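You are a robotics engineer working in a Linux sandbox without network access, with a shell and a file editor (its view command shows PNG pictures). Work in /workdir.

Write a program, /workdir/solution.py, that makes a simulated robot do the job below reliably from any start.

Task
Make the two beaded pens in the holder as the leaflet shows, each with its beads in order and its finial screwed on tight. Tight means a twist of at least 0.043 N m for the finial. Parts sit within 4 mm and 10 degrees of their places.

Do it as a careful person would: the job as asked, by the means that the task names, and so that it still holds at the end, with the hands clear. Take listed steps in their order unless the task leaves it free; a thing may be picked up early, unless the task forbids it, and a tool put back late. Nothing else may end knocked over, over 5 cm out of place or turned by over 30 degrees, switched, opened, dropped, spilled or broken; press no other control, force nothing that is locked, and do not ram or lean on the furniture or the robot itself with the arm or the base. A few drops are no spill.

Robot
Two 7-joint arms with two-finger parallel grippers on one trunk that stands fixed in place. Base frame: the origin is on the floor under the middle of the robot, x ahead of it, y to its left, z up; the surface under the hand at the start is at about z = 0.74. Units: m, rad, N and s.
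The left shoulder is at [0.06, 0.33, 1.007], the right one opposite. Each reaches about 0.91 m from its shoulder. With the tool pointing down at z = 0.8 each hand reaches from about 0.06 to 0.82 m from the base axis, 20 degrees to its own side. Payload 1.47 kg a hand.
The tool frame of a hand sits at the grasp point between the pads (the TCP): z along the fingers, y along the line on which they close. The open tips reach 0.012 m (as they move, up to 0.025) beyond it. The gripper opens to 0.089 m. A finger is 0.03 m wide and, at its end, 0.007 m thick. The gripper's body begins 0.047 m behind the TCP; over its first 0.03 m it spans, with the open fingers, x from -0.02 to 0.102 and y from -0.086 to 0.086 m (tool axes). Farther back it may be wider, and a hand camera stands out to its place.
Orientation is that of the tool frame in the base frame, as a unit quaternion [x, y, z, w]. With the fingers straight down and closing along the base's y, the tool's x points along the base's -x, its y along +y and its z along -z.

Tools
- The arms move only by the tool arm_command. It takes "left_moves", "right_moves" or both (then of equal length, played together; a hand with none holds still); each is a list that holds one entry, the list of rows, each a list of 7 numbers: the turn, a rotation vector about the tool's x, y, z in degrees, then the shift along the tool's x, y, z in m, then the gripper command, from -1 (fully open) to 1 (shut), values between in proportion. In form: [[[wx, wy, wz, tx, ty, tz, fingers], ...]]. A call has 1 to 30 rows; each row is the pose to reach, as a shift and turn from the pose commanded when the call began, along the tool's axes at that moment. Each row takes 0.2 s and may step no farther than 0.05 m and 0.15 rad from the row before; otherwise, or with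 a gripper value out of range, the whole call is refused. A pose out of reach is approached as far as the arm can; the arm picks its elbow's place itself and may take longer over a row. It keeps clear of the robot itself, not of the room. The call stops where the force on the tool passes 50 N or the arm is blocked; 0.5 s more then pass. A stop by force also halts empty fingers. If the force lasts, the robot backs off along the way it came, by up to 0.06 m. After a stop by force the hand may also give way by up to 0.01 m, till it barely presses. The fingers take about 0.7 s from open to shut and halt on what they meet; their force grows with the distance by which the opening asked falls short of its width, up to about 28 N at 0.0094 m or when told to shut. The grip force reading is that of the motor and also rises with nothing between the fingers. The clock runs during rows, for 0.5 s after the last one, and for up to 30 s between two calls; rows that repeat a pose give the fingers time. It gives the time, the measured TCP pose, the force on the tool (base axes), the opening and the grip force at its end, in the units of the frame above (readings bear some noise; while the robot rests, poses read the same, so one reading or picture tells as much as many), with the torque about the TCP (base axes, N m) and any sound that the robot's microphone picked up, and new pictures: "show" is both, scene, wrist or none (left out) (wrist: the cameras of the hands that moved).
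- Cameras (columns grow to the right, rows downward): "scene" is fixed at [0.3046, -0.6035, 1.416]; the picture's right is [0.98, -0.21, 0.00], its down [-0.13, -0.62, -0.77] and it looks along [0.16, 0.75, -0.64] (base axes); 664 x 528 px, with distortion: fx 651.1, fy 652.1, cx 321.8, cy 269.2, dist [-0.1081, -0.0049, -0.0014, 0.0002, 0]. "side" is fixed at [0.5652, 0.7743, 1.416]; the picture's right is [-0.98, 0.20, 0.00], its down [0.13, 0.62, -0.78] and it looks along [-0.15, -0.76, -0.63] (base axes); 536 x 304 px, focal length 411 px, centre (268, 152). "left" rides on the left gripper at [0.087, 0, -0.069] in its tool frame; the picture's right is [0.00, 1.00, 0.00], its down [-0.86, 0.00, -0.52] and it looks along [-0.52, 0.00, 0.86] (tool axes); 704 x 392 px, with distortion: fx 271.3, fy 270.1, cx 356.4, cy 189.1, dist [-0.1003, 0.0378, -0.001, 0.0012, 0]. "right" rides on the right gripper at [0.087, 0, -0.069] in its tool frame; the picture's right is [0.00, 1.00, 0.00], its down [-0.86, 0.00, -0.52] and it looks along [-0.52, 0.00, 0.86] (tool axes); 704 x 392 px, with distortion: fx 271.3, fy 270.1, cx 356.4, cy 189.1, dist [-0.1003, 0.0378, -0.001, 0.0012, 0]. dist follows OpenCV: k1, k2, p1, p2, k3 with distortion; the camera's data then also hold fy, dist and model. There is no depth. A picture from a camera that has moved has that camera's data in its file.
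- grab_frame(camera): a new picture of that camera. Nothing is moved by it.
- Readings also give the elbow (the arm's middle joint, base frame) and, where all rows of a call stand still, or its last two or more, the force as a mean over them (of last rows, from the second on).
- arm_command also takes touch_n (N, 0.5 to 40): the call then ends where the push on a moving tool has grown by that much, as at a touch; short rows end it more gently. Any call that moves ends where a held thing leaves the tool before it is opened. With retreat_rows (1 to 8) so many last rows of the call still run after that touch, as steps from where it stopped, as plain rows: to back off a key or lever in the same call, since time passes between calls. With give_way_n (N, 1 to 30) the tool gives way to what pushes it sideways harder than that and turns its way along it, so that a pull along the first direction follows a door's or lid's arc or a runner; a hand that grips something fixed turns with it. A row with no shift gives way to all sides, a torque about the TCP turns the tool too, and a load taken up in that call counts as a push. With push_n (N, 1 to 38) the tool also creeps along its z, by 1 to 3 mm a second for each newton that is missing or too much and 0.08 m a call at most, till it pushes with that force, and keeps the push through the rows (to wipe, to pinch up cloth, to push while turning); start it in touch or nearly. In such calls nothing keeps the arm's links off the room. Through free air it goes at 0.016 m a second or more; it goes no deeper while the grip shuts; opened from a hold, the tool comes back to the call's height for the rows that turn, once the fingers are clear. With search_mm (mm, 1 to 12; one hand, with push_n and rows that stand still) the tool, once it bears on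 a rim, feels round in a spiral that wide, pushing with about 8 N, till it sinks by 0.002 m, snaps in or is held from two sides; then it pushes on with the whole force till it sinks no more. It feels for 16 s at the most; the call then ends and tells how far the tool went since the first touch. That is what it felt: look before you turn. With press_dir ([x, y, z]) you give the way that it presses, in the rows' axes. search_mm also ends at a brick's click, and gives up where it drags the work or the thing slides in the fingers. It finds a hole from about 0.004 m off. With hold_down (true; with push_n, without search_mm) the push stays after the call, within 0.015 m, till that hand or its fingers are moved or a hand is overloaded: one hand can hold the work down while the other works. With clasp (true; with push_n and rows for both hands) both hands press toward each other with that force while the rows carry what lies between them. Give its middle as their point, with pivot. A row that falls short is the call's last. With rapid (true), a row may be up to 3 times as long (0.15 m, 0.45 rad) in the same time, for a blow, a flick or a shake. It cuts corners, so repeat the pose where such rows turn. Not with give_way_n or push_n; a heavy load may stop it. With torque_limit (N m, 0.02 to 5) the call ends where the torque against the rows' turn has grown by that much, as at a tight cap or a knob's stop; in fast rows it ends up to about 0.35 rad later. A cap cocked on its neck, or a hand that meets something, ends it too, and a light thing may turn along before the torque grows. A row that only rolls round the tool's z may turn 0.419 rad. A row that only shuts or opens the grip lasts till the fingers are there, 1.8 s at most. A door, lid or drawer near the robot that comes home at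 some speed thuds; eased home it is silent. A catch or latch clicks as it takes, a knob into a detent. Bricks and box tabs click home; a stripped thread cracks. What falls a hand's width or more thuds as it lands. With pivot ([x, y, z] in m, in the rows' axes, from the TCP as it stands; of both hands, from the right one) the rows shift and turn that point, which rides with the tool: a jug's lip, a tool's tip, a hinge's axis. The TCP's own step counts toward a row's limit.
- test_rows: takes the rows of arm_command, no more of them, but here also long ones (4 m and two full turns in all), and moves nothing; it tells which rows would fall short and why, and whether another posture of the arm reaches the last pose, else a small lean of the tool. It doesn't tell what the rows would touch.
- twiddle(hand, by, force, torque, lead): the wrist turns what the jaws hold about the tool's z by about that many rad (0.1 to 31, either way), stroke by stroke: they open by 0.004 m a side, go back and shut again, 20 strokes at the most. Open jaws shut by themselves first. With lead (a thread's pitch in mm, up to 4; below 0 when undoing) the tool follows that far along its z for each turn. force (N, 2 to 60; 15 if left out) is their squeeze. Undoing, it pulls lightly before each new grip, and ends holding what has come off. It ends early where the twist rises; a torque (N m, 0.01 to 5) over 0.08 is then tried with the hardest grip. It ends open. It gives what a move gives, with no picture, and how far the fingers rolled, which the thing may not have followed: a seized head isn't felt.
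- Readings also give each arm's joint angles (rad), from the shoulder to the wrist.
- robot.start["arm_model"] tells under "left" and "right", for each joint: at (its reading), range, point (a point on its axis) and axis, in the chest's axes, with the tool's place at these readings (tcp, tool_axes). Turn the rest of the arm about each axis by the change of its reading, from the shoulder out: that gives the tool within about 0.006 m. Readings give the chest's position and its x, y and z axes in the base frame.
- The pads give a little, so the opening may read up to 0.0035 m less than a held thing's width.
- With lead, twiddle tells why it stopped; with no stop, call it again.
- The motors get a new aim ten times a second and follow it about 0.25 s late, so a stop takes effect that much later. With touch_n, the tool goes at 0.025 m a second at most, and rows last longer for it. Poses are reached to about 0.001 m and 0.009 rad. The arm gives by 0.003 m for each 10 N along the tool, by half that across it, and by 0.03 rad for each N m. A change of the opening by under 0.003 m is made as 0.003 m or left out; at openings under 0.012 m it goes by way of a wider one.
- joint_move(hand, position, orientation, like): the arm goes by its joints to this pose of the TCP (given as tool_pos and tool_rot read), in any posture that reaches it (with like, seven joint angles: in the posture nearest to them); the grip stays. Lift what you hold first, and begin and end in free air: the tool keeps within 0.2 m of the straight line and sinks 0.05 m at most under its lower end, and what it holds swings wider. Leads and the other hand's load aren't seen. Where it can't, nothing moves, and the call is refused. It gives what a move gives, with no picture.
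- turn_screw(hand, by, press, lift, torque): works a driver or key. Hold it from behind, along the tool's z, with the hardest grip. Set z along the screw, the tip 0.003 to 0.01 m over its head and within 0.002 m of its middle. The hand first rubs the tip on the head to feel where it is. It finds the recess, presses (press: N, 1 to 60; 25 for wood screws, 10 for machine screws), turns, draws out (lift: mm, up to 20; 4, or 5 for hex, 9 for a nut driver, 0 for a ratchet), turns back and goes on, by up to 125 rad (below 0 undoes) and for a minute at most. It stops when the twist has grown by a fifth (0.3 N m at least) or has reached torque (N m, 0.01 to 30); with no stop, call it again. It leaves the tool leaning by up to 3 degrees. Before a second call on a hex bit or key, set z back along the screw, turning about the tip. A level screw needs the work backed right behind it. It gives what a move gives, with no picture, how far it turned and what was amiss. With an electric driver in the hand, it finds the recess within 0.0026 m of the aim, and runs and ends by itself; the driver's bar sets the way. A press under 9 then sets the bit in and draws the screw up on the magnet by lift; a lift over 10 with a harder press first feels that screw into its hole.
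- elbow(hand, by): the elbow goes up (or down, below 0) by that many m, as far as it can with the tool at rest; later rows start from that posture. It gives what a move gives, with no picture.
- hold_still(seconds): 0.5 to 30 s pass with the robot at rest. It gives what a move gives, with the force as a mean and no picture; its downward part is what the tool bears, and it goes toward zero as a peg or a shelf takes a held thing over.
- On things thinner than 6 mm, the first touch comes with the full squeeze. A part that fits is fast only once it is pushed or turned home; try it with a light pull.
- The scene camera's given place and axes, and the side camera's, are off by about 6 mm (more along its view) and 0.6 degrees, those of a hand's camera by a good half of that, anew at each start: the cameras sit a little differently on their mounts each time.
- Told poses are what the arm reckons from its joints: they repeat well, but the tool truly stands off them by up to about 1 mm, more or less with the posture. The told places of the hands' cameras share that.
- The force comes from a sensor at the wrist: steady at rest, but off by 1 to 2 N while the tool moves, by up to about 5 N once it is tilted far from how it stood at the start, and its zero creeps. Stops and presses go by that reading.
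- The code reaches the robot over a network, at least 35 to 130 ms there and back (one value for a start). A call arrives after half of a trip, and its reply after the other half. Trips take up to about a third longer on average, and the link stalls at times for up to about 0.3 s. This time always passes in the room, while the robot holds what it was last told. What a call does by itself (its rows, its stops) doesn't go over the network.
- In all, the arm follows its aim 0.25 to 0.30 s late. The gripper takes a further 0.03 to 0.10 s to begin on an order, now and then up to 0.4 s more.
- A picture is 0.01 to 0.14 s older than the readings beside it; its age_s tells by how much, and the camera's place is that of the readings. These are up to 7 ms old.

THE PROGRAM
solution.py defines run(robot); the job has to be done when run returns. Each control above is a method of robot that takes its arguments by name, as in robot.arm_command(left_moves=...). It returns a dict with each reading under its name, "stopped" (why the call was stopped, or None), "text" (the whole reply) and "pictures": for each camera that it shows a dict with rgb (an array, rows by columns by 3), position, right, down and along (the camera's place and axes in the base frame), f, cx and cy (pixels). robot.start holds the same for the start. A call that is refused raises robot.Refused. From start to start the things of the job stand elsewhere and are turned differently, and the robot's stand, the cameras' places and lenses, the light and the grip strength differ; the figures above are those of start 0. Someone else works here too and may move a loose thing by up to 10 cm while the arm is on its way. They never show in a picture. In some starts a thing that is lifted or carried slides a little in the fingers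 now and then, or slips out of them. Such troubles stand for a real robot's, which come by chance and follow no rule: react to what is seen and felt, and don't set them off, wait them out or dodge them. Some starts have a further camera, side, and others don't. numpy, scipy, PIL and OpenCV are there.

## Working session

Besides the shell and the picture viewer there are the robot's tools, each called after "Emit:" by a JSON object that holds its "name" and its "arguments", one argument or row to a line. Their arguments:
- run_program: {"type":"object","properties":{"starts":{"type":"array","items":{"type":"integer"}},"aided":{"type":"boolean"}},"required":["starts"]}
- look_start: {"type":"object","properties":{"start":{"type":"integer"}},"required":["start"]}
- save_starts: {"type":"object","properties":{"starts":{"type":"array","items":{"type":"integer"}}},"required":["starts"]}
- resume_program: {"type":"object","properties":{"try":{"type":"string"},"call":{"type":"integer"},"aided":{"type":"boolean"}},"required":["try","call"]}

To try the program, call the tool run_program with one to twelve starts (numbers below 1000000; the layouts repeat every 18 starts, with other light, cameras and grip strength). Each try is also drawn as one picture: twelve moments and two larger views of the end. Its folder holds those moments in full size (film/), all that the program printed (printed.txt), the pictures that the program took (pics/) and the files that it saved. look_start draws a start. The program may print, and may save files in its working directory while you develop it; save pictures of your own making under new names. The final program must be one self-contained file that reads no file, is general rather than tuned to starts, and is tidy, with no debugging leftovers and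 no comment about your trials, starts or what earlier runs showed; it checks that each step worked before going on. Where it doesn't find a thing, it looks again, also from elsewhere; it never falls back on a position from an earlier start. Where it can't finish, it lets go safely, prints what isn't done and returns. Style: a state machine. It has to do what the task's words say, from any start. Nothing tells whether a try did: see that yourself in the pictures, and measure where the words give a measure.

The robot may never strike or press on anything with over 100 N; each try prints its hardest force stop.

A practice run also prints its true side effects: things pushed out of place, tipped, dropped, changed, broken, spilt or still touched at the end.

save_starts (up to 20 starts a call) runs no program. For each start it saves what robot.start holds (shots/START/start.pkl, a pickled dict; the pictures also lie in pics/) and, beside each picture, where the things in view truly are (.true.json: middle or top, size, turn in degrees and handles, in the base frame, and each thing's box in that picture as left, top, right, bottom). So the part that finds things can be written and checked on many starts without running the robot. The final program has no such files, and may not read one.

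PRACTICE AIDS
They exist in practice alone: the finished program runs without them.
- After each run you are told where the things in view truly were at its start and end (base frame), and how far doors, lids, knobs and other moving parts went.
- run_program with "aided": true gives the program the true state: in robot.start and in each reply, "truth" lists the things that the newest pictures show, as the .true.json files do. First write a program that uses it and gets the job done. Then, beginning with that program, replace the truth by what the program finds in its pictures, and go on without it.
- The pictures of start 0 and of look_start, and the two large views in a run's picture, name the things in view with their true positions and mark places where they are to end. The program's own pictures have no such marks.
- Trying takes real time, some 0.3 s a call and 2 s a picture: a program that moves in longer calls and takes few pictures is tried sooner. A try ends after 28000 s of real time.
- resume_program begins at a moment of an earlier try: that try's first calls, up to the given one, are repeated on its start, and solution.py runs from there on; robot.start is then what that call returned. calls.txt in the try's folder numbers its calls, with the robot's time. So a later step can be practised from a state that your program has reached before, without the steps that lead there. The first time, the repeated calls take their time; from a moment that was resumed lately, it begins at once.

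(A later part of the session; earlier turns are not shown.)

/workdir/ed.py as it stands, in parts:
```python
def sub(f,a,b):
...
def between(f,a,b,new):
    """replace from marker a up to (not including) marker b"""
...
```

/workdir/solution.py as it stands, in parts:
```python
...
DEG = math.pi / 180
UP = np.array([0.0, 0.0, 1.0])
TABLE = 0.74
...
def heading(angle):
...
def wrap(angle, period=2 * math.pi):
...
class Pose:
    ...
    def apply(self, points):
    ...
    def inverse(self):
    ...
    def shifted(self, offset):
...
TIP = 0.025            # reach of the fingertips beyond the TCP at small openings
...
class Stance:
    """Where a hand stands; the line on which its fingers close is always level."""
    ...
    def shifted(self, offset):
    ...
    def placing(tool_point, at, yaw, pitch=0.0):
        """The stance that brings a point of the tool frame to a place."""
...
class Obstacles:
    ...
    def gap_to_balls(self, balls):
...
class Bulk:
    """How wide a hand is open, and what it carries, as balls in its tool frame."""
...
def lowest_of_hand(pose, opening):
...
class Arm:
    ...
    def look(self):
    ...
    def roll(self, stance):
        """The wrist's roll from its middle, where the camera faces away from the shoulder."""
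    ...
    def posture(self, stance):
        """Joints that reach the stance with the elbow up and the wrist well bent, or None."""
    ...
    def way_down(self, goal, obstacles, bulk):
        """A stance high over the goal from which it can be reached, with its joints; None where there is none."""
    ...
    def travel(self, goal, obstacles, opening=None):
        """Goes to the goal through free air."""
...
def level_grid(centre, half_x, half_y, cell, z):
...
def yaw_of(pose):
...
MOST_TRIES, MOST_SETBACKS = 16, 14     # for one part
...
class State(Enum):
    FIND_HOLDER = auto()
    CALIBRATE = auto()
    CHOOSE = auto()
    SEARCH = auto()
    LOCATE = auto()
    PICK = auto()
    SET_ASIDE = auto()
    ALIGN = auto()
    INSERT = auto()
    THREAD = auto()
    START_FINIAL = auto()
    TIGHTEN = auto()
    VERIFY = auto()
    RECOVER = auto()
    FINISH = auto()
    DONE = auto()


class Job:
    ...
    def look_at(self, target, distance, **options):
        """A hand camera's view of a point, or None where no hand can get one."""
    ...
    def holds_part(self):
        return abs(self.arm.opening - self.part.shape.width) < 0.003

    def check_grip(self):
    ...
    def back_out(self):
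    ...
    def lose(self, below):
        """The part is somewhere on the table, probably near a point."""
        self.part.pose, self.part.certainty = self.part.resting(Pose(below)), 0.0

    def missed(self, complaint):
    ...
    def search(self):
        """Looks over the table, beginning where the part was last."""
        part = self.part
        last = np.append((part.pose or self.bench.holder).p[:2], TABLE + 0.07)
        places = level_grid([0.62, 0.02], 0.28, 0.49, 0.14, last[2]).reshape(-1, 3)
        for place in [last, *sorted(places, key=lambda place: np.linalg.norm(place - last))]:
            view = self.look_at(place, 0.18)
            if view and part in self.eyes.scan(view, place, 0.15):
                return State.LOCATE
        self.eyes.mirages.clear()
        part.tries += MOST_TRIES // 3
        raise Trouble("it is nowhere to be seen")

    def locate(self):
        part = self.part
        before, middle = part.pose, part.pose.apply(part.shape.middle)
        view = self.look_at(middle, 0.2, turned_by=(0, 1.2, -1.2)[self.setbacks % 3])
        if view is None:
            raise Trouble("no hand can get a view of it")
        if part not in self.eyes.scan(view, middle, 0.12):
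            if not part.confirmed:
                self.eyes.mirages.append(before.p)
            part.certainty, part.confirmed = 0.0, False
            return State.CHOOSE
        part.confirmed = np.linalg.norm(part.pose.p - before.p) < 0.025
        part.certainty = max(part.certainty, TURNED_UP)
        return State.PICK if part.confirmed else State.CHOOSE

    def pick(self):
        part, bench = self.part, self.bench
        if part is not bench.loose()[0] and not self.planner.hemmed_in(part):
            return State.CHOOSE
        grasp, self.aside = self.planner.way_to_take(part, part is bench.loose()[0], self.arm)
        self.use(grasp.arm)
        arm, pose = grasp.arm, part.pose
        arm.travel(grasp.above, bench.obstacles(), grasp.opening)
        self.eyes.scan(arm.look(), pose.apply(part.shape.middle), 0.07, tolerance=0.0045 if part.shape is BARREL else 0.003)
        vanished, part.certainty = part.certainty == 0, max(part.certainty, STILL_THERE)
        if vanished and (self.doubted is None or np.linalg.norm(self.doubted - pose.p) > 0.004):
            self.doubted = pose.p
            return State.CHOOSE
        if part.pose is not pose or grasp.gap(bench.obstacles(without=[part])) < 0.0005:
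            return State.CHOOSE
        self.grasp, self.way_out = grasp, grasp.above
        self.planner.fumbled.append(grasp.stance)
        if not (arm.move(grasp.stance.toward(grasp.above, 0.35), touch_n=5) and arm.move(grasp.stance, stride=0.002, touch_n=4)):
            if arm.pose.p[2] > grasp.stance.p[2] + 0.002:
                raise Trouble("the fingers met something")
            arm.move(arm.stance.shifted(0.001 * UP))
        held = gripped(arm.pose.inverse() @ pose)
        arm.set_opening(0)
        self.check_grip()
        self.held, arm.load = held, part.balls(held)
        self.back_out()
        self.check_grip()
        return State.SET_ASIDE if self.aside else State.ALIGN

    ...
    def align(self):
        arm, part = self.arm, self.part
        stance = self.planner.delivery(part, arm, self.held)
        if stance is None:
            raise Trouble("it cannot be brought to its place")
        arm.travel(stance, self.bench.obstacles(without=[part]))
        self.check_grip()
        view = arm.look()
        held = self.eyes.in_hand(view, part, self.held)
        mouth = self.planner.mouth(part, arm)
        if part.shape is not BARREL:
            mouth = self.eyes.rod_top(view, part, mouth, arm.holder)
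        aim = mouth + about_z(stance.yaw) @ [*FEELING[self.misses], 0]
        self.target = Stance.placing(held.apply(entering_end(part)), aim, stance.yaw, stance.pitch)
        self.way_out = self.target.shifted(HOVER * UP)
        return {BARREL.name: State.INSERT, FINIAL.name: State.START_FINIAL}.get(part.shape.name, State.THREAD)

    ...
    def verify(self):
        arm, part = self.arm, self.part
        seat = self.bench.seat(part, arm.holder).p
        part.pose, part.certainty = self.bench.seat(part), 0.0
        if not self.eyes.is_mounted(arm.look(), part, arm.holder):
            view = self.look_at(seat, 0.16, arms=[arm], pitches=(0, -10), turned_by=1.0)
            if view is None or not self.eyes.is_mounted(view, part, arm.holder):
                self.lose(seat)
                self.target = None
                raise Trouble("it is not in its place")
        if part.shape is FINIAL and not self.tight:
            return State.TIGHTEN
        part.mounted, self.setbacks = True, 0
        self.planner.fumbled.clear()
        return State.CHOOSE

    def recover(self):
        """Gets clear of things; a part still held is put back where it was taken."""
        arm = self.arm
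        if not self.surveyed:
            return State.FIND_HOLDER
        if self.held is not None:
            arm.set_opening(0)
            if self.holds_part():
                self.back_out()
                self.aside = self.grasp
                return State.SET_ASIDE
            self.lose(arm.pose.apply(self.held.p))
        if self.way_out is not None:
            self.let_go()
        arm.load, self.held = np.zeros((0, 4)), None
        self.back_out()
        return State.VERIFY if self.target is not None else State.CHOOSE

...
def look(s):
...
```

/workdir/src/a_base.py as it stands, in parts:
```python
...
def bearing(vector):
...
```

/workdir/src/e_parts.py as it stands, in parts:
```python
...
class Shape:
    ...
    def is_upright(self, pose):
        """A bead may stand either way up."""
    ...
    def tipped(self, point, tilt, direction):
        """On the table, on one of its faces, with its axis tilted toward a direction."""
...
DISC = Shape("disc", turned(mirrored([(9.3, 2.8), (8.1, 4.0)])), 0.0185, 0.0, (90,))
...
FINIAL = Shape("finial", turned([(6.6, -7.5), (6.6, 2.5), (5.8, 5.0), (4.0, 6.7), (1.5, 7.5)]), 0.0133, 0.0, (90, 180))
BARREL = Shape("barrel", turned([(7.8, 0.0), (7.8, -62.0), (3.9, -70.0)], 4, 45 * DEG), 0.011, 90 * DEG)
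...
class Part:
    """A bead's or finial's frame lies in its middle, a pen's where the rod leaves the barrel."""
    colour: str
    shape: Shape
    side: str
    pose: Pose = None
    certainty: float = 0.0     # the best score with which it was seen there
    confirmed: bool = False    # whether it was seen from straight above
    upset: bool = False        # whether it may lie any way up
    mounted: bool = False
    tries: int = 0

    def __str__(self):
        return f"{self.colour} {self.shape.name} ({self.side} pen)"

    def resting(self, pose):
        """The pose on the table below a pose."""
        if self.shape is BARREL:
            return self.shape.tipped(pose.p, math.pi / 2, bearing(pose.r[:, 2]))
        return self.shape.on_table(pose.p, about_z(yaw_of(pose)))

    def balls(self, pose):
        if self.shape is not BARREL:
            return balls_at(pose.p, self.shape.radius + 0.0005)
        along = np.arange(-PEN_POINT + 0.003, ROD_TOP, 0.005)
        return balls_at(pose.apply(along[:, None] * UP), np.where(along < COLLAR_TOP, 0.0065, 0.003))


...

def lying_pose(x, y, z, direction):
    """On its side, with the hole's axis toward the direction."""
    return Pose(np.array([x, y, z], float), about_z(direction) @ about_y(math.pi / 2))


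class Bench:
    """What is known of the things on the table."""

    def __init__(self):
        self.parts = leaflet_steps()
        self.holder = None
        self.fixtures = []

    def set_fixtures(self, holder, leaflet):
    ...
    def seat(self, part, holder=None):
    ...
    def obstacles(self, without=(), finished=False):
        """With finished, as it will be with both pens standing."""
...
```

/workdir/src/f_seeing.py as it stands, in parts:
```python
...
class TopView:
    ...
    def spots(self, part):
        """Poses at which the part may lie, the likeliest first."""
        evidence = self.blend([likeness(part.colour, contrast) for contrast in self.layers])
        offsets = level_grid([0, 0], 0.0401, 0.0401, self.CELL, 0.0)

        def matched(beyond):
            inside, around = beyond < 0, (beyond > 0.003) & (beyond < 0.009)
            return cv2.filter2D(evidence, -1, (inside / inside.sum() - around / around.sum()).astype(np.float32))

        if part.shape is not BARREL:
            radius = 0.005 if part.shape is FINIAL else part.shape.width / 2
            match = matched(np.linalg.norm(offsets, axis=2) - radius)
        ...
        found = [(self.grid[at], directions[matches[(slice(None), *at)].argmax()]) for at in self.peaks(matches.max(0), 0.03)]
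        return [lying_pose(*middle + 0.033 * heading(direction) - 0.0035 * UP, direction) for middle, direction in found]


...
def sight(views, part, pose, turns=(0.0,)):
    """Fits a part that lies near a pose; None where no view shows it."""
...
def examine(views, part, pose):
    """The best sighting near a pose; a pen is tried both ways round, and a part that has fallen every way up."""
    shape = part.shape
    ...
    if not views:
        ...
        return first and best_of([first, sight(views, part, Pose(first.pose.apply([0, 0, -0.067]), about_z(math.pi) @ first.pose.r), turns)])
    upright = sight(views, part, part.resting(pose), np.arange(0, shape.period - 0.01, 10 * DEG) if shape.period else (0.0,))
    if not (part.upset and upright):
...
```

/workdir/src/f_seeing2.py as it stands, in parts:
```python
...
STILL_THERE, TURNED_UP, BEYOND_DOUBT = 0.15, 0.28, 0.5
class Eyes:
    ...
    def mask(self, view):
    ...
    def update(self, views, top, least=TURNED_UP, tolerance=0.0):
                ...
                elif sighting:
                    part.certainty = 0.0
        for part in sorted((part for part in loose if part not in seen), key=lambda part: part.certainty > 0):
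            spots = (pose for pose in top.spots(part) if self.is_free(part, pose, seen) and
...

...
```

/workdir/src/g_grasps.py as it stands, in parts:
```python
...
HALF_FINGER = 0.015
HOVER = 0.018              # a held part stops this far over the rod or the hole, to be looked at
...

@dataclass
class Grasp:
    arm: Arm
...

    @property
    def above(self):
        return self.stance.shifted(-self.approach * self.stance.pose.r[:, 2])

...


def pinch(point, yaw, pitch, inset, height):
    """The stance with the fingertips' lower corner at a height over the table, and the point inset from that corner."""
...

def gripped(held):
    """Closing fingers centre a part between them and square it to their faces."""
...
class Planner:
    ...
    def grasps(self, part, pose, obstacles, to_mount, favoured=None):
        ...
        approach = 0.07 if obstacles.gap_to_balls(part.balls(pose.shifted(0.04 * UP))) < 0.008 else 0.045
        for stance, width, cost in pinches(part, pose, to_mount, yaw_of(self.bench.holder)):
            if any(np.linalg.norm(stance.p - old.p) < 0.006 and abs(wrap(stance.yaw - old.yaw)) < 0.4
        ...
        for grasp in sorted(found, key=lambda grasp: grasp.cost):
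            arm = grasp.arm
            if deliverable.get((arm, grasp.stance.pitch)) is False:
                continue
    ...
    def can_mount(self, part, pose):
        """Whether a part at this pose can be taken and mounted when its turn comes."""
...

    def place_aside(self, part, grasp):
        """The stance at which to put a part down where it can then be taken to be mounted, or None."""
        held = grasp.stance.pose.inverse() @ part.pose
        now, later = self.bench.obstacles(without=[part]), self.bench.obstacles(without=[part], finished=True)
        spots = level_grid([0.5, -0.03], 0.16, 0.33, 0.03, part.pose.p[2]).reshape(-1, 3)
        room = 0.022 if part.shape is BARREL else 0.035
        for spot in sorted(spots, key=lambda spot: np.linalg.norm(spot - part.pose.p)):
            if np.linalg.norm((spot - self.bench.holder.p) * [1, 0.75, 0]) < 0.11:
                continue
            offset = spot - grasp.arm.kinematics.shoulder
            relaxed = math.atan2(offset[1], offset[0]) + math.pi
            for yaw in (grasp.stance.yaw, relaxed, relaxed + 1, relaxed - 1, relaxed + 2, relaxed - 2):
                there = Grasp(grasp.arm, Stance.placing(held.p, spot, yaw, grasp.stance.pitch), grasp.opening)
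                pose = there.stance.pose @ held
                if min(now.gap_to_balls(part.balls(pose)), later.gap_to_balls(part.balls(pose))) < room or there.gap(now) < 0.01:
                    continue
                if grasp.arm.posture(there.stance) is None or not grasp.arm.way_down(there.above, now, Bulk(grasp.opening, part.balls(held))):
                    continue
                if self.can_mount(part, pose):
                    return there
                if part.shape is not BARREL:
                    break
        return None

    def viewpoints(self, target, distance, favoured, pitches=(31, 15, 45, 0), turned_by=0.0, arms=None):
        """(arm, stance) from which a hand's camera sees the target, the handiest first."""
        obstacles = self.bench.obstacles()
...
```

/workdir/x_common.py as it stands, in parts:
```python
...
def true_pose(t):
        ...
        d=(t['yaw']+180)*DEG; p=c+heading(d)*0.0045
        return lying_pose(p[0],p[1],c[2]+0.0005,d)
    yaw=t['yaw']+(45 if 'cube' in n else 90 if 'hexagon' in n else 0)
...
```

```bash
cd /workdir && cat src/c_holder.py src/d_leaflet.py dev.py ed.py t27.py t18.py
```

```text
# ---------------------------------------------------------------- fitting models to edges

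def loop_samples(view, loop, step, trim=2.0):
    """Points along a convex loop as (ends, share), with their pixels and outward normals."""
    corners = view.project(loop)
    ends, shares = [], []
    for i in range(len(loop)):
        j = (i + 1) % len(loop)
        length = max(np.linalg.norm(corners[j] - corners[i]), 1e-6)
        count = max(int((length - 2 * trim) / step), 1)
        margin = min(trim / length, 0.4)
        ends += [(i, j)] * count
        shares += list(margin + (1 - 2 * margin) * (np.arange(count) + 0.5) / count)
    ends, shares = np.array(ends), np.array(shares)[:, None]
    points = between(loop, ends, shares)
    pixels = view.project(points)
    along = unit(view.project(points + 0.01 * (loop[ends[:, 1]] - loop[ends[:, 0]])) - pixels)
    normals = np.stack([along[:, 1], -along[:, 0]], 1)
    normals *= np.sign(((pixels - corners.mean(0)) * normals).sum(1))[:, None]
    return ends, shares, pixels, normals


def between(points, ends, shares):
    return points[ends[:, 0]] * (1 - shares) + points[ends[:, 1]] * shares


def silhouette(view, points):
    return cv2.convexHull(view.project(points).astype(np.float32), returnPoints=False).ravel()


def steepest_fall(view, feature, pixels, normals, reach):
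    """Along each normal: where the feature falls most steeply, and how steeply."""
    steps = np.arange(-reach - 2, reach + 2.01, 0.5)
    profile = view.sample(pixels[:, None] + normals[:, None] * steps[:, None], feature)
    fall = -2 * ndimage.gaussian_filter1d(profile, 1.5, axis=1, order=1)[:, 3:-3]
    best = fall.argmax(1)
    at, rows = np.clip(best, 1, fall.shape[1] - 2), np.arange(len(pixels))
    before, peak, after = fall[rows, at - 1], fall[rows, at], fall[rows, at + 1]
    offset = steps[3:-3][at] + 0.5 * np.clip(0.5 * (before - after) / np.minimum(before - 2 * peak + after, -1e-6), -1, 1)
    return offset, np.where(best == at, peak, 0)


class EdgeSet:
    """Edges found in a view along one loop of a model's points."""

    def __init__(self, view, points, loop, feature, reach, least, step=2.0, trim=2.0):
        ends, shares, pixels, normals = loop_samples(view, points[loop], step, trim)
        offset, steepness = steepest_fall(view, feature, pixels, normals, reach)
        found = pixels + normals * offset[:, None]
        visible = view.sees(pixels) & view.sees(found + 1.5 * normals) & view.sees(found - 1.5 * normals)
        keep = visible & (steepness > least)
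        self.view, self.visible = view, int(visible.sum())
        self.ends, self.shares, self.found, self.normals = loop[ends][keep], shares[keep], found[keep], normals[keep]

    def errors(self, points):
        return ((self.view.project(between(points, self.ends, self.shares)) - self.found) * self.normals).sum(1)

    def agreeing(self, points, within=1.0):
        return int((np.abs(self.errors(points)) < within).sum())


def level_grid(centre, half_x, half_y, cell, z):
    xs = centre[0] + np.arange(-half_x, half_x, cell)
    ys = centre[1] + np.arange(-half_y, half_y, cell)
    return np.stack(np.broadcast_arrays(xs[:, None], ys[None, :], z), -1)


# ---------------------------------------------------------------- the holder

HOLDER_WIDTH, HOLDER_LENGTH, HOLDER_HEIGHT = 0.044, 0.140, 0.056
HOLE_SPACING, HOLE_WIDTH = 0.080, 0.0115
HOLDER_BOX = box_corners([-HOLDER_WIDTH / 2, -HOLDER_LENGTH / 2, 0], [HOLDER_WIDTH / 2, HOLDER_LENGTH / 2, HOLDER_HEIGHT])
HOLES = {"right": np.array([0, -HOLE_SPACING / 2, HOLDER_HEIGHT]), "left": np.array([0, HOLE_SPACING / 2, HOLDER_HEIGHT])}
HOLE_RIM = HOLE_WIDTH / 2 * np.array([[-1, -1, 0], [1, -1, 0], [1, 1, 0], [-1, 1, 0]])
HOLDER_POINTS = np.vstack([HOLDER_BOX] + [middle + HOLE_RIM for middle in HOLES.values()])


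def upright_pose(x, y, z, yaw):
    return Pose(np.array([x, y, z], float), about_z(yaw))


def yaw_of(pose):
    return math.atan2(pose.r[1, 0], pose.r[0, 0])


def woodiness(view):
    """How much warmer than the table each pixel is, from 0 to 1."""
    red, green, blue = np.moveaxis(np.log(cv2.GaussianBlur(view.rgb, (0, 0), 1.0) + 12), 2, 0)
    table = view.project(level_grid([0.5, -0.05], 0.15, 0.3, 0.02, TABLE))
    usual = np.median(view.sample(table, red - blue)[view.sees(table)])
    return np.clip((red - blue - usual - 0.2) / 0.25, 0, 1) * (green > blue)


def find_holder(views):
    """The holder's rough pose, from where the views agree on a wooden top of its size, and how well they agree."""
    cell = 0.003
    grid = level_grid([0.57, -0.05], 0.33, 0.5, cell, TABLE + HOLDER_HEIGHT)
    votes, seen = np.zeros(grid.shape[:2], np.float32), np.full(grid.shape[:2], 0.3, np.float32)
    for view in views:
        pixels = view.project(grid)
        visible = view.sees(pixels)
        votes += view.sample(pixels, woodiness(view).astype(np.float32)) * visible
        seen += visible
    votes = (votes / seen) ** 2
    offsets = np.stack(np.broadcast_arrays(np.arange(-40, 41)[:, None], np.arange(-40, 41)[None, :], 0), -1) * cell
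    best = (-1.0, None)
    for yaw in np.arange(-45, 46, 3) * DEG:
        local = np.abs(offsets @ about_z(yaw))
        beyond = np.maximum(local[..., 0] - HOLDER_WIDTH / 2, local[..., 1] - HOLDER_LENGTH / 2)
        inside, around = beyond < 0, (beyond > 0.003) & (beyond < 0.025)
        match = cv2.filter2D(votes, -1, (inside / inside.sum() - around / around.sum()).astype(np.float32))
        at = np.unravel_index(match.argmax(), match.shape)
        if match[at] > best[0]:
            best = (float(match[at]), upright_pose(*grid[at][:2], TABLE, yaw))
    return best[1], best[0]


def holder_edges(view, holder, reach, holes):
    points = holder.apply(HOLDER_POINTS)
    warmth = view.rgb[..., 0] - view.rgb[..., 2]
    edges = [EdgeSet(view, points, silhouette(view, points[:8]), warmth, reach, 3, step=5)]
    if reach < 7:
        dark = -view.rgb.mean(2)
        edges += [EdgeSet(view, points, 8 + 4 * k + np.arange(4), dark, reach, 3, step=1.5)
                  for k, side in enumerate(HOLES) if side in holes]
    return edges


def fit_holder(views, holder, mount=None, holes=tuple(HOLES), reaches=(14, 10, 6, 4, 3, 2)):
    """The holder's pose, and the share of its edges that agree; with a mount, that camera's mount is fitted too."""
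    x = np.concatenate([holder.p, [yaw_of(holder)], [] if mount is None else mount])
    level = TABLE if mount is not None else holder.p[2]

    def place(values):
        if mount is not None:
            for view in views:
                view.set_mount(values[4:])
        return upright_pose(*values[:4])

    def errors(values):
        points = place(values).apply(HOLDER_POINTS)
        priors = [np.full(25, (values[2] - level) / 0.002), values[4:7] / 0.004, values[7:] / 0.008]
        return np.concatenate([edge.errors(points) for edge in edges] + priors)

    for reach in reaches:
        pose = place(x)
        edges = [edge for view in views for edge in holder_edges(view, pose, reach, holes)]
        x = least_squares(errors, x, loss="soft_l1", f_scale=0.5, x_scale=1e-3, max_nfev=12).x
    points = place(x).apply(HOLDER_POINTS)
    share = sum(edge.agreeing(points, 1.2) for edge in edges) / max(sum(edge.visible for edge in edges), 50)
    return upright_pose(*x[:4]), x[4:], share


# ---------------------------------------------------------------- the leaflet, as something to keep clear of

LEAFLET_WIDTH, LEAFLET_HEIGHT = 0.42, 0.297
LEAFLET_SLOPE = np.array([0.453, 0.0, 0.891])


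def leaflet_points(leaflet, across, up):
    """Points of the board; its frame lies in the middle of its foot, with x to its back."""
    across, up = np.broadcast_arrays(np.asarray(across, float), np.asarray(up, float))
    return leaflet.apply(across[..., None] * [0, 1, 0] + up[..., None] * LEAFLET_SLOPE)


def hide_leaflet(view, leaflet):
    rows, columns = view.hidden.shape
    board = leaflet @ Pose(np.zeros(3), about_y(math.asin(LEAFLET_SLOPE[0])))
    eye = board.inverse().apply(view.pose.p)
    rays = view.rays(np.stack(np.meshgrid(np.arange(1.5, columns, 4), np.arange(1.5, rows, 4)), -1)) @ board.r
    hit = eye - rays * (eye[0] / np.where(np.abs(rays[..., :1]) > 1e-6, rays[..., :1], 1e-6))
    covered = (eye[0] * rays[..., 0] < 0) & (np.abs(hit[..., 1]) < LEAFLET_WIDTH / 2 + 0.012) & (hit[..., 2] > -0.003)
    covered &= hit[..., 2] < LEAFLET_HEIGHT + 0.012
    view.hidden = np.maximum(view.hidden, cv2.resize(covered.astype(np.float32), (columns, rows)))


def print_density(view):
    """Where thin dark marks lie close together on a light ground, from 0 to 1."""
    grey = np.log(cv2.GaussianBlur(view.rgb.mean(2), (0, 0), 0.7) + 10)
    ground = cv2.morphologyEx(grey, cv2.MORPH_CLOSE, np.ones((9, 9), np.uint8))
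    marks = (ground - grey > 0.1) & (ground > np.median(grey) - 0.3)
    return np.clip(cv2.GaussianBlur(marks.astype(np.float32), (0, 0), 6) / 0.15, 0, 1)


def find_leaflet(views, holder):
    """The board's pose, from where the views agree on print inside a light outline of its size."""
    cell, gap = 0.006, 0.008
    across = np.arange(-0.5, 0.5, cell)
    up = np.concatenate([[-gap, gap], np.linspace(0.02, 0.27, 8), [LEAFLET_HEIGHT - gap, LEAFLET_HEIGHT + gap]])
    half = round(LEAFLET_WIDTH / 2 / cell)
    window = np.ones(2 * half + 1) / (2 * half + 1)
    layers = [np.dstack([np.log(cv2.GaussianBlur(view.rgb[..., 0], (0, 0), 1.5) + 10), print_density(view),
                         np.where(view.hidden > 0, 0, 1).astype(np.float32)]) for view in views]
    best = (-np.inf, None)
    for yaw in np.arange(-24, 25, 2) * DEG:
        for back in np.arange(0.1, 0.33, cell):
            leaflet = upright_pose(*(holder.p + back * heading(yaw)), yaw)
            grid = leaflet_points(leaflet, across[:, None], up[None, :])
            score = 0
            for view, layer in zip(views, layers):
                light, marks, seen = np.moveaxis(view.sample(view.project(grid), layer), 2, 0)
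                light[seen < 0.99] = np.nan
                foot, top = (np.nan_to_num(np.clip(light[:, i] - light[:, j], -0.25, 0.25)) for i, j in ((1, 0), (-2, -1)))
                sides = np.nan_to_num(np.clip(np.roll(light, -2, 0) - np.roll(light, 2, 0), -0.25, 0.25))[:, 2:-2].mean(1)
                printed = ((marks - 0.3) * seen)[:, 2:-2].mean(1)
                score = score + np.convolve(1.5 * foot + top + 0.5 * printed, window, "same")
                score = score + 0.7 * (np.roll(sides, half) - np.roll(sides, -half))
            at = half + int(score[half:-half].argmax())
            if score[at] > best[0]:
                best = (score[at], upright_pose(*leaflet.apply([0, across[at], 0]), yaw))
    return best[1]
import glob,pickle,sys,time,os,json
for _f in sorted(glob.glob('/workdir/src/[a-y]_*.py')): exec(compile(open(_f).read(),_f,'exec'))
from truth import *
def start_views(st):
    return [with_hand(View(p),st[c+'_grip_width']) if c in('left','right') else View(p) for c,p in st['pictures'].items()]
def sheet(ims,cols,name='tmp/a.png'):
    h=max(i.shape[0] for i in ims); w=max(i.shape[1] for i in ims)
    ims=[np.pad(np.clip(i,0,255).astype(np.uint8),((0,h-i.shape[0]),(0,w-i.shape[1]),(0,0))) for i in ims]
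    ims+=[ims[0]*0]*(-len(ims)%cols)
    cv2.imwrite(name,np.vstack([np.hstack(ims[i:i+cols]) for i in range(0,len(ims),cols)])[:,:,::-1])
def load(run):
    f=glob.glob(f'runs/{run}*/log.pkl') if isinstance(run,str) else glob.glob(f'runs/{run:03d}_*/log.pkl')
    L=pickle.load(open(f[0],'rb'))
    for l in L:
        if l['rgb'].ndim<3: l['rgb']=cv2.imdecode(l['rgb'],1); l['hidden']=np.unpackbits(l['hidden'])[:392*704].reshape(392,704)
        v=View.__new__(View); v.rgb=l['rgb'].astype(np.float32); v.told=Pose(*l['told']); v.pose=Pose(*l['pose'])
        v.focal,v.centre,v.dist,v.hidden=l['focal'],l['centre'],l['dist'],l['hidden'].astype(np.float32)
        v.tool=v.told@CAMERA.inverse(); v.slopes=None; l['view']=v
    return L
def crop(v,px,w=60,h=None,k=4):
    h=h or w; x,y=int(px[0]),int(px[1]); im=v.rgb if hasattr(v,'rgb') else v
    im=np.pad(im,((400,400),(400,400),(0,0)))[400+y-h//2:400+y+h//2,400+x-w//2:400+x+w//2]
    return cv2.resize(im,None,fx=k,fy=k,interpolation=cv2.INTER_CUBIC)
class Fake:
    class Refused(Exception): pass
    def __init__(s,n): s.start=start(n)
exec(open('/workdir/x_common.py').read())
def true_bench(n):
    H=pickle.load(open('tmp/holders.pkl','rb'))[n]; LF=pickle.load(open('tmp/leaflets.pkl','rb'))[n]
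    b=Bench(); b.set_fixtures(upright_pose(round(H[0]/0.025)*0.025,round(H[1]/0.05)*0.05,TABLE,0),upright_pose(LF[0],LF[1],TABLE,LF[2]))
    set_truth(b,truth(n)); return b
def restore(l,bench=None):
    """bench with the logged fixtures and the true poses at that picture"""
    b=Bench(); h=Pose(*l['holder']) if l.get('holder') else bench.holder
    b.set_fixtures(h,Pose(*l['leaflet']))
    for p,m,q in zip(b.parts,l['mounted'],l['poses']):
        p.mounted=m; p.pose=q and Pose(*q)
    return b
def runs(pat='01[78]'):
    return [f[5:] for f in sorted(glob.glob('runs/%s_*'%pat))]
def survey_of(L):
    """the calibrated survey views, the bench after them, and the true poses"""
    S=[l for l in L if l['tag']=='calibrate']; first=L[len(S)]; b=restore(first)
    M={}
    for l in L[len(S):]: M.setdefault(l['arm'],l['mount'])
    for l in S: l['view'].set_mount(M[l['arm']])
    return [l['view'] for l in S],b
def tpose(l,part,near):
    c=[t for t in l['truth'] if t['name']==true_name(part)]
    c.sort(key=lambda t:np.linalg.norm(np.array(t['centre'])-near))
    return true_pose(c[0]) if c else None
def overlay(v,centre,sets,w=50,k=5,h=None):
    """crop round a 3d point with convex outlines of point sets"""
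    h=h or w; px=v.project(centre); im=np.clip(crop(v,px,w,h,k),0,255).astype(np.uint8).copy()
    o=np.array([int(px[0])-w//2,int(px[1])-h//2])
    for pts,col in sets:
        q=v.project(pts); q=q[silhouette(v,pts)] if len(pts)>2 else q
        cv2.polylines(im,[np.round(((q-o+0.5)*k-0.5)*8).astype(np.int32)],True,col,1,cv2.LINE_AA,3)
    return im
def sub(f,a,b):
    f='src/'+f; s=open(f).read(); assert s.count(a)==1,(f,a,s.count(a)); open(f,'w').write(s.replace(a,b))
def between(f,a,b,new):
    """replace from marker a up to (not including) marker b"""
    f='src/'+f; s=open(f).read(); assert s.count(a)==1,(f,a,s.count(a)); i=s.index(a); j=s.index(b,i+1) if b else len(s); open(f,'w').write(s[:i]+new+s[j:])
from dev import *
from t21 import samples
ims=[]
for r,b,part,t,V in samples():
    c=np.array(t['centre']); part.upset=True
    for v in V: Eyes(b).mask(v)
    t0=time.time(); s=examine(V,part,Pose(c+np.array([0.001,-0.001,0]))); dt=time.time()-t0
    s1=examine(V[1:2],part,Pose(c))
    part.upset=False; u=examine(V,part,Pose(c))
    tilt=math.acos(np.clip(s.pose.r[2,2],-1,1))/DEG
    print(part.colour,part.shape.name,t['tilt'],round(tilt),mm(s.pose.p-c),'sc %.2f o%.2f c%.2f m%.2f | upright %.2f | single %.2f | %.1fs'%(s.score,s.outline,s.colour,s.mark,u.score,s1.score,dt))
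    for v in (V[1:]+V)[:4]:
        w=int(0.03*v.scale(c)); top=part.shape.height/2
        im=overlay(v,c,[(sky_patch(v,s.pose) if part.shape is FINIAL else s.pose.apply(part.shape.points),(255,255,255)),(s.pose.apply([[0,0,top*0.9],[0,0,top*2]]),(255,0,0))],w,4)
        ims.append(cv2.resize(im,(130,130),interpolation=cv2.INTER_AREA))
sheet(ims,12)
from dev import *
L=load('019_start4'); 
R=Fake(4); arms=[Arm(R,'left'),Arm(R,'right')]
for i in (29,31,38,44):
    l=L[i]; b=restore(l)
    for p in b.parts: p.certainty=0.5
    for a in arms: a.holder=Pose(*l['holder'])
    P=Planner(b,arms); part=b.parts[0]
    print(i,l['tag'],mm(part.pose.p),np.round(part.pose.r[:,2],2), mm(b.holder.p))
    for g in P.grasps(part,part.pose,b.obstacles(without=[part]),True,arms[1]):
        held=g.stance.pose.inverse()@part.pose
        st=P.delivery(part,g.arm,held)
        print('  ',g.arm.name,round(g.stance.yaw/DEG),round(g.stance.pitch/DEG),round(g.cost,1),st and (mm(st.p),round(st.yaw/DEG),round(st.pitch/DEG)), np.round(g.arm.posture(st),2))
        ok=[P.delivery(part,g.arm,gripped(Pose(np.random.randn(3)*0.001,turn(np.random.randn(3)*0.01))@held)) is not None for k in range(10)]
        print('    ',ok)
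    for a in arms:
        for st,w,c in pinches(part,part.pose,True,0):
            print(a.name,round(st.pitch/DEG),a.posture(st) is not None,round(Grasp(None,st,0.025).gap(b.obstacles(without=[part]))*1000,1),P.delivery(part,a,st.pose.inverse()@part.pose) is not None, round(a.roll(st)/DEG))
```

```bash
cd /workdir && cp solution.py tmp_v2.py && cat > e4.py <<'EOF'
from ed import *
# parts
sub('e_parts.py','''    upset: bool = False        # whether it may lie any way up
''','''    upset: bool = False        # whether it has fallen, and it is not yet known which way up it lies
''')
sub('e_parts.py','''    def resting(self, pose):
        """The pose on the table below a pose."""
''','''    def is_tipped(self, pose):
        return self.shape is not BARREL and not self.shape.is_upright(pose)

    def resting(self, pose):
        """The usual pose on the table below a pose."""
''')
between('e_parts.py','def lying_pose','class Bench','')
sub('f_seeing.py','''[lying_pose(*middle + 0.033 * heading(direction) - 0.0035 * UP, direction) for middle, direction in found]''',
 '''[BARREL.tipped(middle + 0.033 * heading(direction), math.pi / 2, direction) for middle, direction in found]''')
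sub('f_seeing.py','''    upright = sight(views, part, part.resting(pose)''','''    if part.is_tipped(pose) and not part.upset:
        return sight(views, part, pose)
    upright = sight(views, part, part.resting(pose)''')
sub('f_seeing2.py','''                    part.certainty = 0.0
        for part in sorted(''','''                    part.certainty, part.upset = 0.0, part.upset or part.is_tipped(part.pose)
        for part in sorted(''')
# grasps
between('g_grasps.py','@dataclass\nclass Grasp','    @property\n    def above','''STEEPEST_PITCH = 64 * DEG  # with the fingertips still the lowest point of the hand


@dataclass
class Pinch:
    stance: Stance
    width: float
    cost: float = 0.0
    swing: float = 0.0         # the pitch to add before the part is put down


@dataclass
class Grasp:
    arm: Arm
    stance: Stance
    opening: float
    approach: float = 0.045    # the part is approached, and left, along the fingers over this length
    pinch: Pinch = None

''')
between('g_grasps.py','def pinch(','def gripped','''def low_stance(point, yaw, pitch, inset, height):
    """The stance with the fingertips' lower corner at a height over the table, and the point inset from that corner."""
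    sign = 1 if pitch <= 0 else -1
    corner = np.array([point[0], point[1], TABLE + height]) - sign * inset * heading(yaw)
    return Stance.placing([sign * HALF_FINGER, 0, TIP], corner, yaw, pitch)


def pen_pinches(pose, to_mount):
    away = bearing(-pose.r[:, 2])
    if to_mount:
        return [Pinch(low_stance(pose.apply([0, 0, -0.007]), away, pitch * DEG, 0, 0.0015), BARREL.width, cost)
                for pitch, cost in ((-30, 0), (-36, 0.8), (-24, 2.5))]
    return [Pinch(low_stance(pose.apply([0, 0, z]), away + flip, pitch * DEG, 0.006 if pitch else HALF_FINGER, 0.0015),
                  BARREL.width, abs(pitch) / 15)
            for z in (-0.015, -0.03, -0.045) for flip in (0, math.pi) for pitch in (0, 25, -25)]


def righting_pinches(shape, pose):
    """A tipped part is held in that corner of the pads which stays low while the hand pitches to set it up."""
    axis, pitch = pose.r[:, 2], -3 * DEG
    tilt = math.acos(np.clip(axis[2], -1, 1))
    if axis[2] < -0.9:
        yaws = np.arange(12) * 30 * DEG
    else:
        yaws = [bearing(-axis)] + [bearing(axis)] * int(shape is not FINIAL and axis[2] < 0.1)
    return [Pinch(low_stance(pose.p, yaw, pitch, 2 * HALF_FINGER - 0.005, 0.0015), float(np.ptp(pose.apply(shape.points) @ heading(yaw + math.pi / 2))),
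                  -10, min(tilt, STEEPEST_PITCH - pitch)) for yaw in yaws]


def pinches(part, pose, to_mount, square):
    """The ways to take a part; to be mounted it is held so that the hand can bring it there."""
    shape = part.shape
    if shape is BARREL:
        return pen_pinches(pose, to_mount)
    any_yaw = list(square + np.arange(24) * 15 * DEG)
    yaws = list(yaw_of(pose) + np.arange(0, 2 * math.pi - 0.01, shape.period)) if shape.period else any_yaw
    turns, righting = [(yaw, shape.width, 0) for yaw in yaws], []
    if to_mount:
        height = 0.004 if shape is FINIAL else 0.0015
        return [] if part.is_tipped(pose) else [Pinch(low_stance(pose.p, yaw, 0, HALF_FINGER, height), shape.width) for yaw in yaws]
    if part.is_tipped(pose):
        turns = [(bearing(pose.r[:, 2]) + yaw, 2 * shape.radius, 0) for yaw in np.arange(0, 360, 180 if shape is DISC else 90) * DEG]
        righting = righting_pinches(shape, pose)
    elif shape.period:
        turns += [(yaw, 2 * shape.radius, 2.5) for yaw in any_yaw if abs(wrap(yaw - yaw_of(pose), shape.period)) < 0.3 * shape.period]
    cover, higher = (0.0025, 0.0035) if shape is DISC else (0.0035, 0.005)
    choices = [(0, HALF_FINGER + shift, height, 100 * abs(shift) + 400 * height)
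               for shift in (0, 0.005, -0.005, 0.009, -0.009, 0.0115, -0.0115) for height in (0.0015, higher)]
    choices += [(pitch * DEG, cover / math.tan(abs(pitch) * DEG), 0.0015, 0.6 + (pitch / 18) ** 2) for pitch in (15, -15, 28, -28, 42, -42)]
    return righting + [Pinch(low_stance(pose.p, yaw, pitch, inset, height), width, cost + askew)
                       for yaw, width, askew in turns for pitch, inset, height, cost in choices]


''')
between('g_grasps.py','        for stance, width, cost in pinches','            arm = grasp.arm\n','''        for pinch in pinches(part, pose, to_mount, yaw_of(self.bench.holder)):
            stance = pinch.stance
            if any(np.linalg.norm(stance.p - old.p) < 0.006 and abs(wrap(stance.yaw - old.yaw)) < 0.4
                   and abs(stance.pitch - old.pitch) < 0.08 for old in self.fumbled[-4:]):
                continue
            for slack in (0.014, 0.008):
                opening = pinch.width + slack
                gap = Grasp(None, stance, opening, approach).gap(obstacles)
                if gap >= 0.004:
                    break
            if gap < (0.003 if to_mount else 0.0012):
                continue
            cost = pinch.cost + 300 * max(0.012 - gap, 0) + 200 * (0.014 - slack)
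            for arm in self.arms:
                stretch = np.linalg.norm(stance.pose.apply([0, 0, -0.25]) - arm.kinematics.shoulder)
                strain = 0.4 * abs(arm.roll(stance)) + 15 * max(stretch - 0.6, 0) + 0.8 * (arm is not favoured)
                found.append((cost + strain, Grasp(arm, stance, opening, approach, pinch)))
        deliverable = {}
        for _, grasp in sorted(found, key=lambda choice: choice[0]):
''')
between('g_grasps.py','    def place_aside','    def viewpoints','''    def place_aside(self, part, grasp):
        """How to put a part down where it can then be taken to be mounted, or None."""
        arm, held = grasp.arm, grasp.stance.pose.inverse() @ part.pose
        now, later = self.bench.obstacles(without=[part]), self.bench.obstacles(without=[part], finished=True)
        spots = level_grid([0.5, -0.03], 0.16, 0.33, 0.03, part.pose.p[2]).reshape(-1, 3)
        room = 0.022 if part.shape is BARREL else 0.035
        for spot in sorted(spots, key=lambda spot: np.linalg.norm(spot - part.pose.p)):
            if np.linalg.norm((spot - self.bench.holder.p) * [1, 0.75, 0]) < 0.11:
                continue
            relaxed = bearing(arm.kinematics.shoulder - spot)
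            for yaw in (grasp.stance.yaw, relaxed, relaxed + 1, relaxed - 1, relaxed + 2, relaxed - 2):
                stance = Stance.placing(held.p, spot, yaw, grasp.stance.pitch + grasp.pinch.swing)
                lowest = min(lowest_of_hand(stance.pose, grasp.opening) - 0.001, (stance.pose @ held).apply(part.shape.points)[:, 2].min())
                there = Grasp(arm, stance.shifted((TABLE - lowest) * UP), grasp.opening)
                pose = part.resting(there.stance.pose @ held)
                if min(now.gap_to_balls(part.balls(pose)), later.gap_to_balls(part.balls(pose))) < room or there.gap(now) < 0.01:
                    continue
                if arm.posture(there.stance) is None or not arm.way_down(there.above, now, Bulk(grasp.opening, part.balls(held))):
                    continue
                if self.can_mount(part, pose):
                    return there
                if part.shape is not BARREL:
                    break
        return None

''')
# job
sub('h_job.py','''    LOCATE = auto()
''','''    LOCATE = auto()
    INSPECT = auto()
''')
sub('h_job.py','''        return abs(self.arm.opening - self.part.shape.width) < 0.003
''','''        widths = self.part.shape.width, self.grasp.pinch.width
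        return min(widths) - 0.003 < self.arm.opening < max(widths) + 0.003
''')
sub('h_job.py','''        """The part is somewhere on the table, probably near a point."""
        self.part.pose, self.part.certainty = self.part.resting(Pose(below)), 0.0
''','''        """The part has fallen to the table, probably near a point."""
        part = self.part
        part.pose, part.certainty, part.upset = part.resting(Pose(below)), 0.0, True
''')
sub('h_job.py','''        part.tries += MOST_TRIES // 3
''','''        part.tries += MOST_TRIES // 3
        part.upset = True
''')
sub('h_job.py','''        return State.PICK if part.confirmed else State.CHOOSE
''','''        if not part.confirmed:
            return State.CHOOSE
        return State.INSPECT if part.upset and part.shape is not BARREL else State.PICK

    def inspect(self):
        """A part that has fallen is looked at from all round, to tell which way up it lies."""
        part = self.part
        views = [self.arm.look()]
        views += [self.look_at(part.pose.p, 0.15, pitches=(-18, -5, 10), turned_by=roll) for roll in (-2, -1, 0, 1, 2)]
        sighting = examine([self.eyes.mask(view) for view in views if view], part, part.pose)
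        if sighting is None or sighting.score < STILL_THERE:
            self.eyes.mirages.append(part.pose.p)
            part.certainty, part.confirmed = 0.0, False
            return State.CHOOSE
        part.pose, part.upset = sighting.pose, False
        return State.PICK
''')
sub('h_job.py','''        self.planner.fumbled.append(grasp.stance)
''','''        self.planner.fumbled.append(grasp.stance)
        part.upset = True
''')
sub('h_job.py','''        self.held, arm.load = held, part.balls(held)
        self.back_out()
''','''        self.held, arm.load, part.upset = held, part.balls(held), part.is_tipped(pose)
        self.back_out()
''')
sub('h_job.py','''        arm.travel(stance, self.bench.obstacles(without=[part]))
        self.check_grip()
        view = arm.look()
''','''        self.target = stance.shifted(-HOVER * UP)
        arm.travel(stance, self.bench.obstacles(without=[part]))
        self.check_grip()
        view = arm.look()
''')
sub('h_job.py','''        seat = self.bench.seat(part, arm.holder).p
''','''        seat, released = self.bench.seat(part, arm.holder).p, arm.pose.p
''')
sub('h_job.py','self.lose(seat)','self.lose(released)')
sub('h_job.py','''                self.aside = self.grasp
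''','''                self.aside, self.part.upset = self.grasp, True
''')
EOF
python e4.py && sed -i 's/return lying_pose(p\[0\],p\[1\],c\[2\]+0.0005,d)/return BARREL.tipped(p,math.pi\/2,d)/' x_common.py && grep -n "lying_pose\|\.cost" src/* x*.py dev.py; cat t19.py t21.py; python t27.py
```

```text
src/g_grasps.py:160:            cost = pinch.cost + 300 * max(0.012 - gap, 0) + 200 * (0.014 - slack)
from dev import *
ims=[]
for r in runs('022'):
    if not os.path.exists(f'runs/{r}/log.pkl'): continue
    L=load(r)
    for k in (12,13):
        idx=[i for i,l in enumerate(L) if l['part']==k and l['tag'] in('align','start_finial')]
        out=[]
        for i in idx:
            l=L[i]; b=restore(l); part=b.parts[k]; bead=b.pen(part.side)[-2]; seat=b.seat(part).p
            f=tpose(l,part,seat); t=tpose(l,bead,seat); pen=tpose(l,b.pen(part.side)[0],seat)
            if t is None or pen is None or f is None: continue
            v=l['view']; R=v.tool.r
            pose,st=Eyes(b).on_rod(v,bead,b.holder)
            d=(f.p-t.p)@R
            e=((v.tool@Pose(*l['held'])).p-pose.p)@R
            out.append('%s t(%.0f,%.0f) e(%.1f,%.1f) z%.0f/%.0f'%(l['tag'][0],d[0]*1e3,d[1]*1e3,e[0]*1e3,e[1]*1e3,f.p[2]*1e3-900,pen.p[2]*1e3-824.5))
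        print(r[:3],r[9:],k,' | '.join(out))
from dev import *
def samples():
    out=[]
    for r in runs('021'):
        L=load(r)
        for k in range(2,14):
            ls=[l for l in L if l['part']==k and l['tag'] in('tipped','dropped')]
            if len(ls)<2: continue
            b=restore(ls[-1]); part=b.parts[k]; c=part.pose.p
            t=min([t for t in ls[-1]['truth'] if t['name']==true_name(part)],key=lambda t:np.linalg.norm(np.array(t['centre'])-c))
            out.append((r,b,part,t,[l['view'] for l in ls]))
    return out
if __name__=='__main__':
    ims=[]
    for r,b,part,t,V in samples():
        c=np.array(t['centre'])
        for v in (V[1:]+V)[:4]:
            w=int(0.03*v.scale(c)); im=cv2.resize(crop(v,v.project(c),w,w,1),(130,130),interpolation=cv2.INTER_CUBIC)
            im=np.clip(im,0,255).astype(np.uint8); cv2.putText(im,'%d'%t['tilt'],(2,12),0,0.4,(0,0,0),1); ims.append(im)
    sheet(ims,12)
green cube 90 90 [-0.3 -0.3  0. ] sc 0.54 o0.71 c1.00 m0.52 | upright 0.36 | single 0.55 | 0.7s
red round 69 70 [-0.8  0.1 -0.2] sc 0.87 o0.87 c1.00 m1.00 | upright 0.41 | single 0.62 | 1.6s
blue round 85 90 [-0.3 -0.5 -0.2] sc 0.56 o0.77 c1.00 m0.46 | upright 0.38 | single 0.56 | 1.5s
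orange hexagon 55 55 [-0.4 -0.3  0.1] sc 0.75 o0.85 c1.00 m0.75 | upright 0.42 | single 0.62 | 0.6s
yellow cube 45 45 [-0.7  0.1  0.9] sc 0.85 o0.85 c1.00 m1.00 | upright 0.27 | single 0.87 | 0.7s
green cube 90 90 [-1.2  0.4  0. ] sc 0.52 o0.74 c1.00 m0.40 | upright 0.36 | single 0.57 | 0.6s
red round 74 70 [-0.9  1.  -0.2] sc 0.87 o0.87 c1.00 m1.00 | upright 0.43 | single 0.61 | 1.4s
orange hexagon 125 55 [0.  1.2 0.1] sc 0.82 o0.82 c1.00 m1.00 | upright 0.40 | single 0.80 | 0.5s
chrome finial 90 90 [-1.1  1.3  0.6] sc 0.36 o0.47 c1.00 m0.54 | upright 0.19 | single 0.30 | 0.4s
red round 91 90 [ 0.2 -0.2 -0.2] sc 0.83 o0.86 c1.00 m0.93 | upright 0.42 | single 0.61 | 1.5s
black disc 95 90 [0.1 0.1 0.3] sc 0.51 o0.73 c0.98 m0.43 | upright 0.08 | single 0.51 | 0.4s
orange hexagon 55 55 [-0.5 -0.9  0.1] sc 0.82 o0.84 c0.98 m1.00 | upright 0.40 | single 0.84 | 0.6s
pink disc 16 0 [ 0.1 -0.8 -2. ] sc 0.78 o0.79 c0.98 m1.00 | upright 0.78 | single 0.82 | 0.4s
chrome finial 90 90 [1.9 0.8 0.6] sc 0.33 o0.45 c1.00 m0.49 | upright 0.17 | single 0.33 | 0.4s
green cube 45 45 [0.8 0.3 0.9] sc 0.75 o0.75 c1.00 m1.00 | upright 0.19 | single 0.79 | 0.7s
blue round 87 90 [ 0.3 -0.5 -0.2] sc 0.54 o0.77 c1.00 m0.40 | upright 0.36 | single 0.57 | 1.5s
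```

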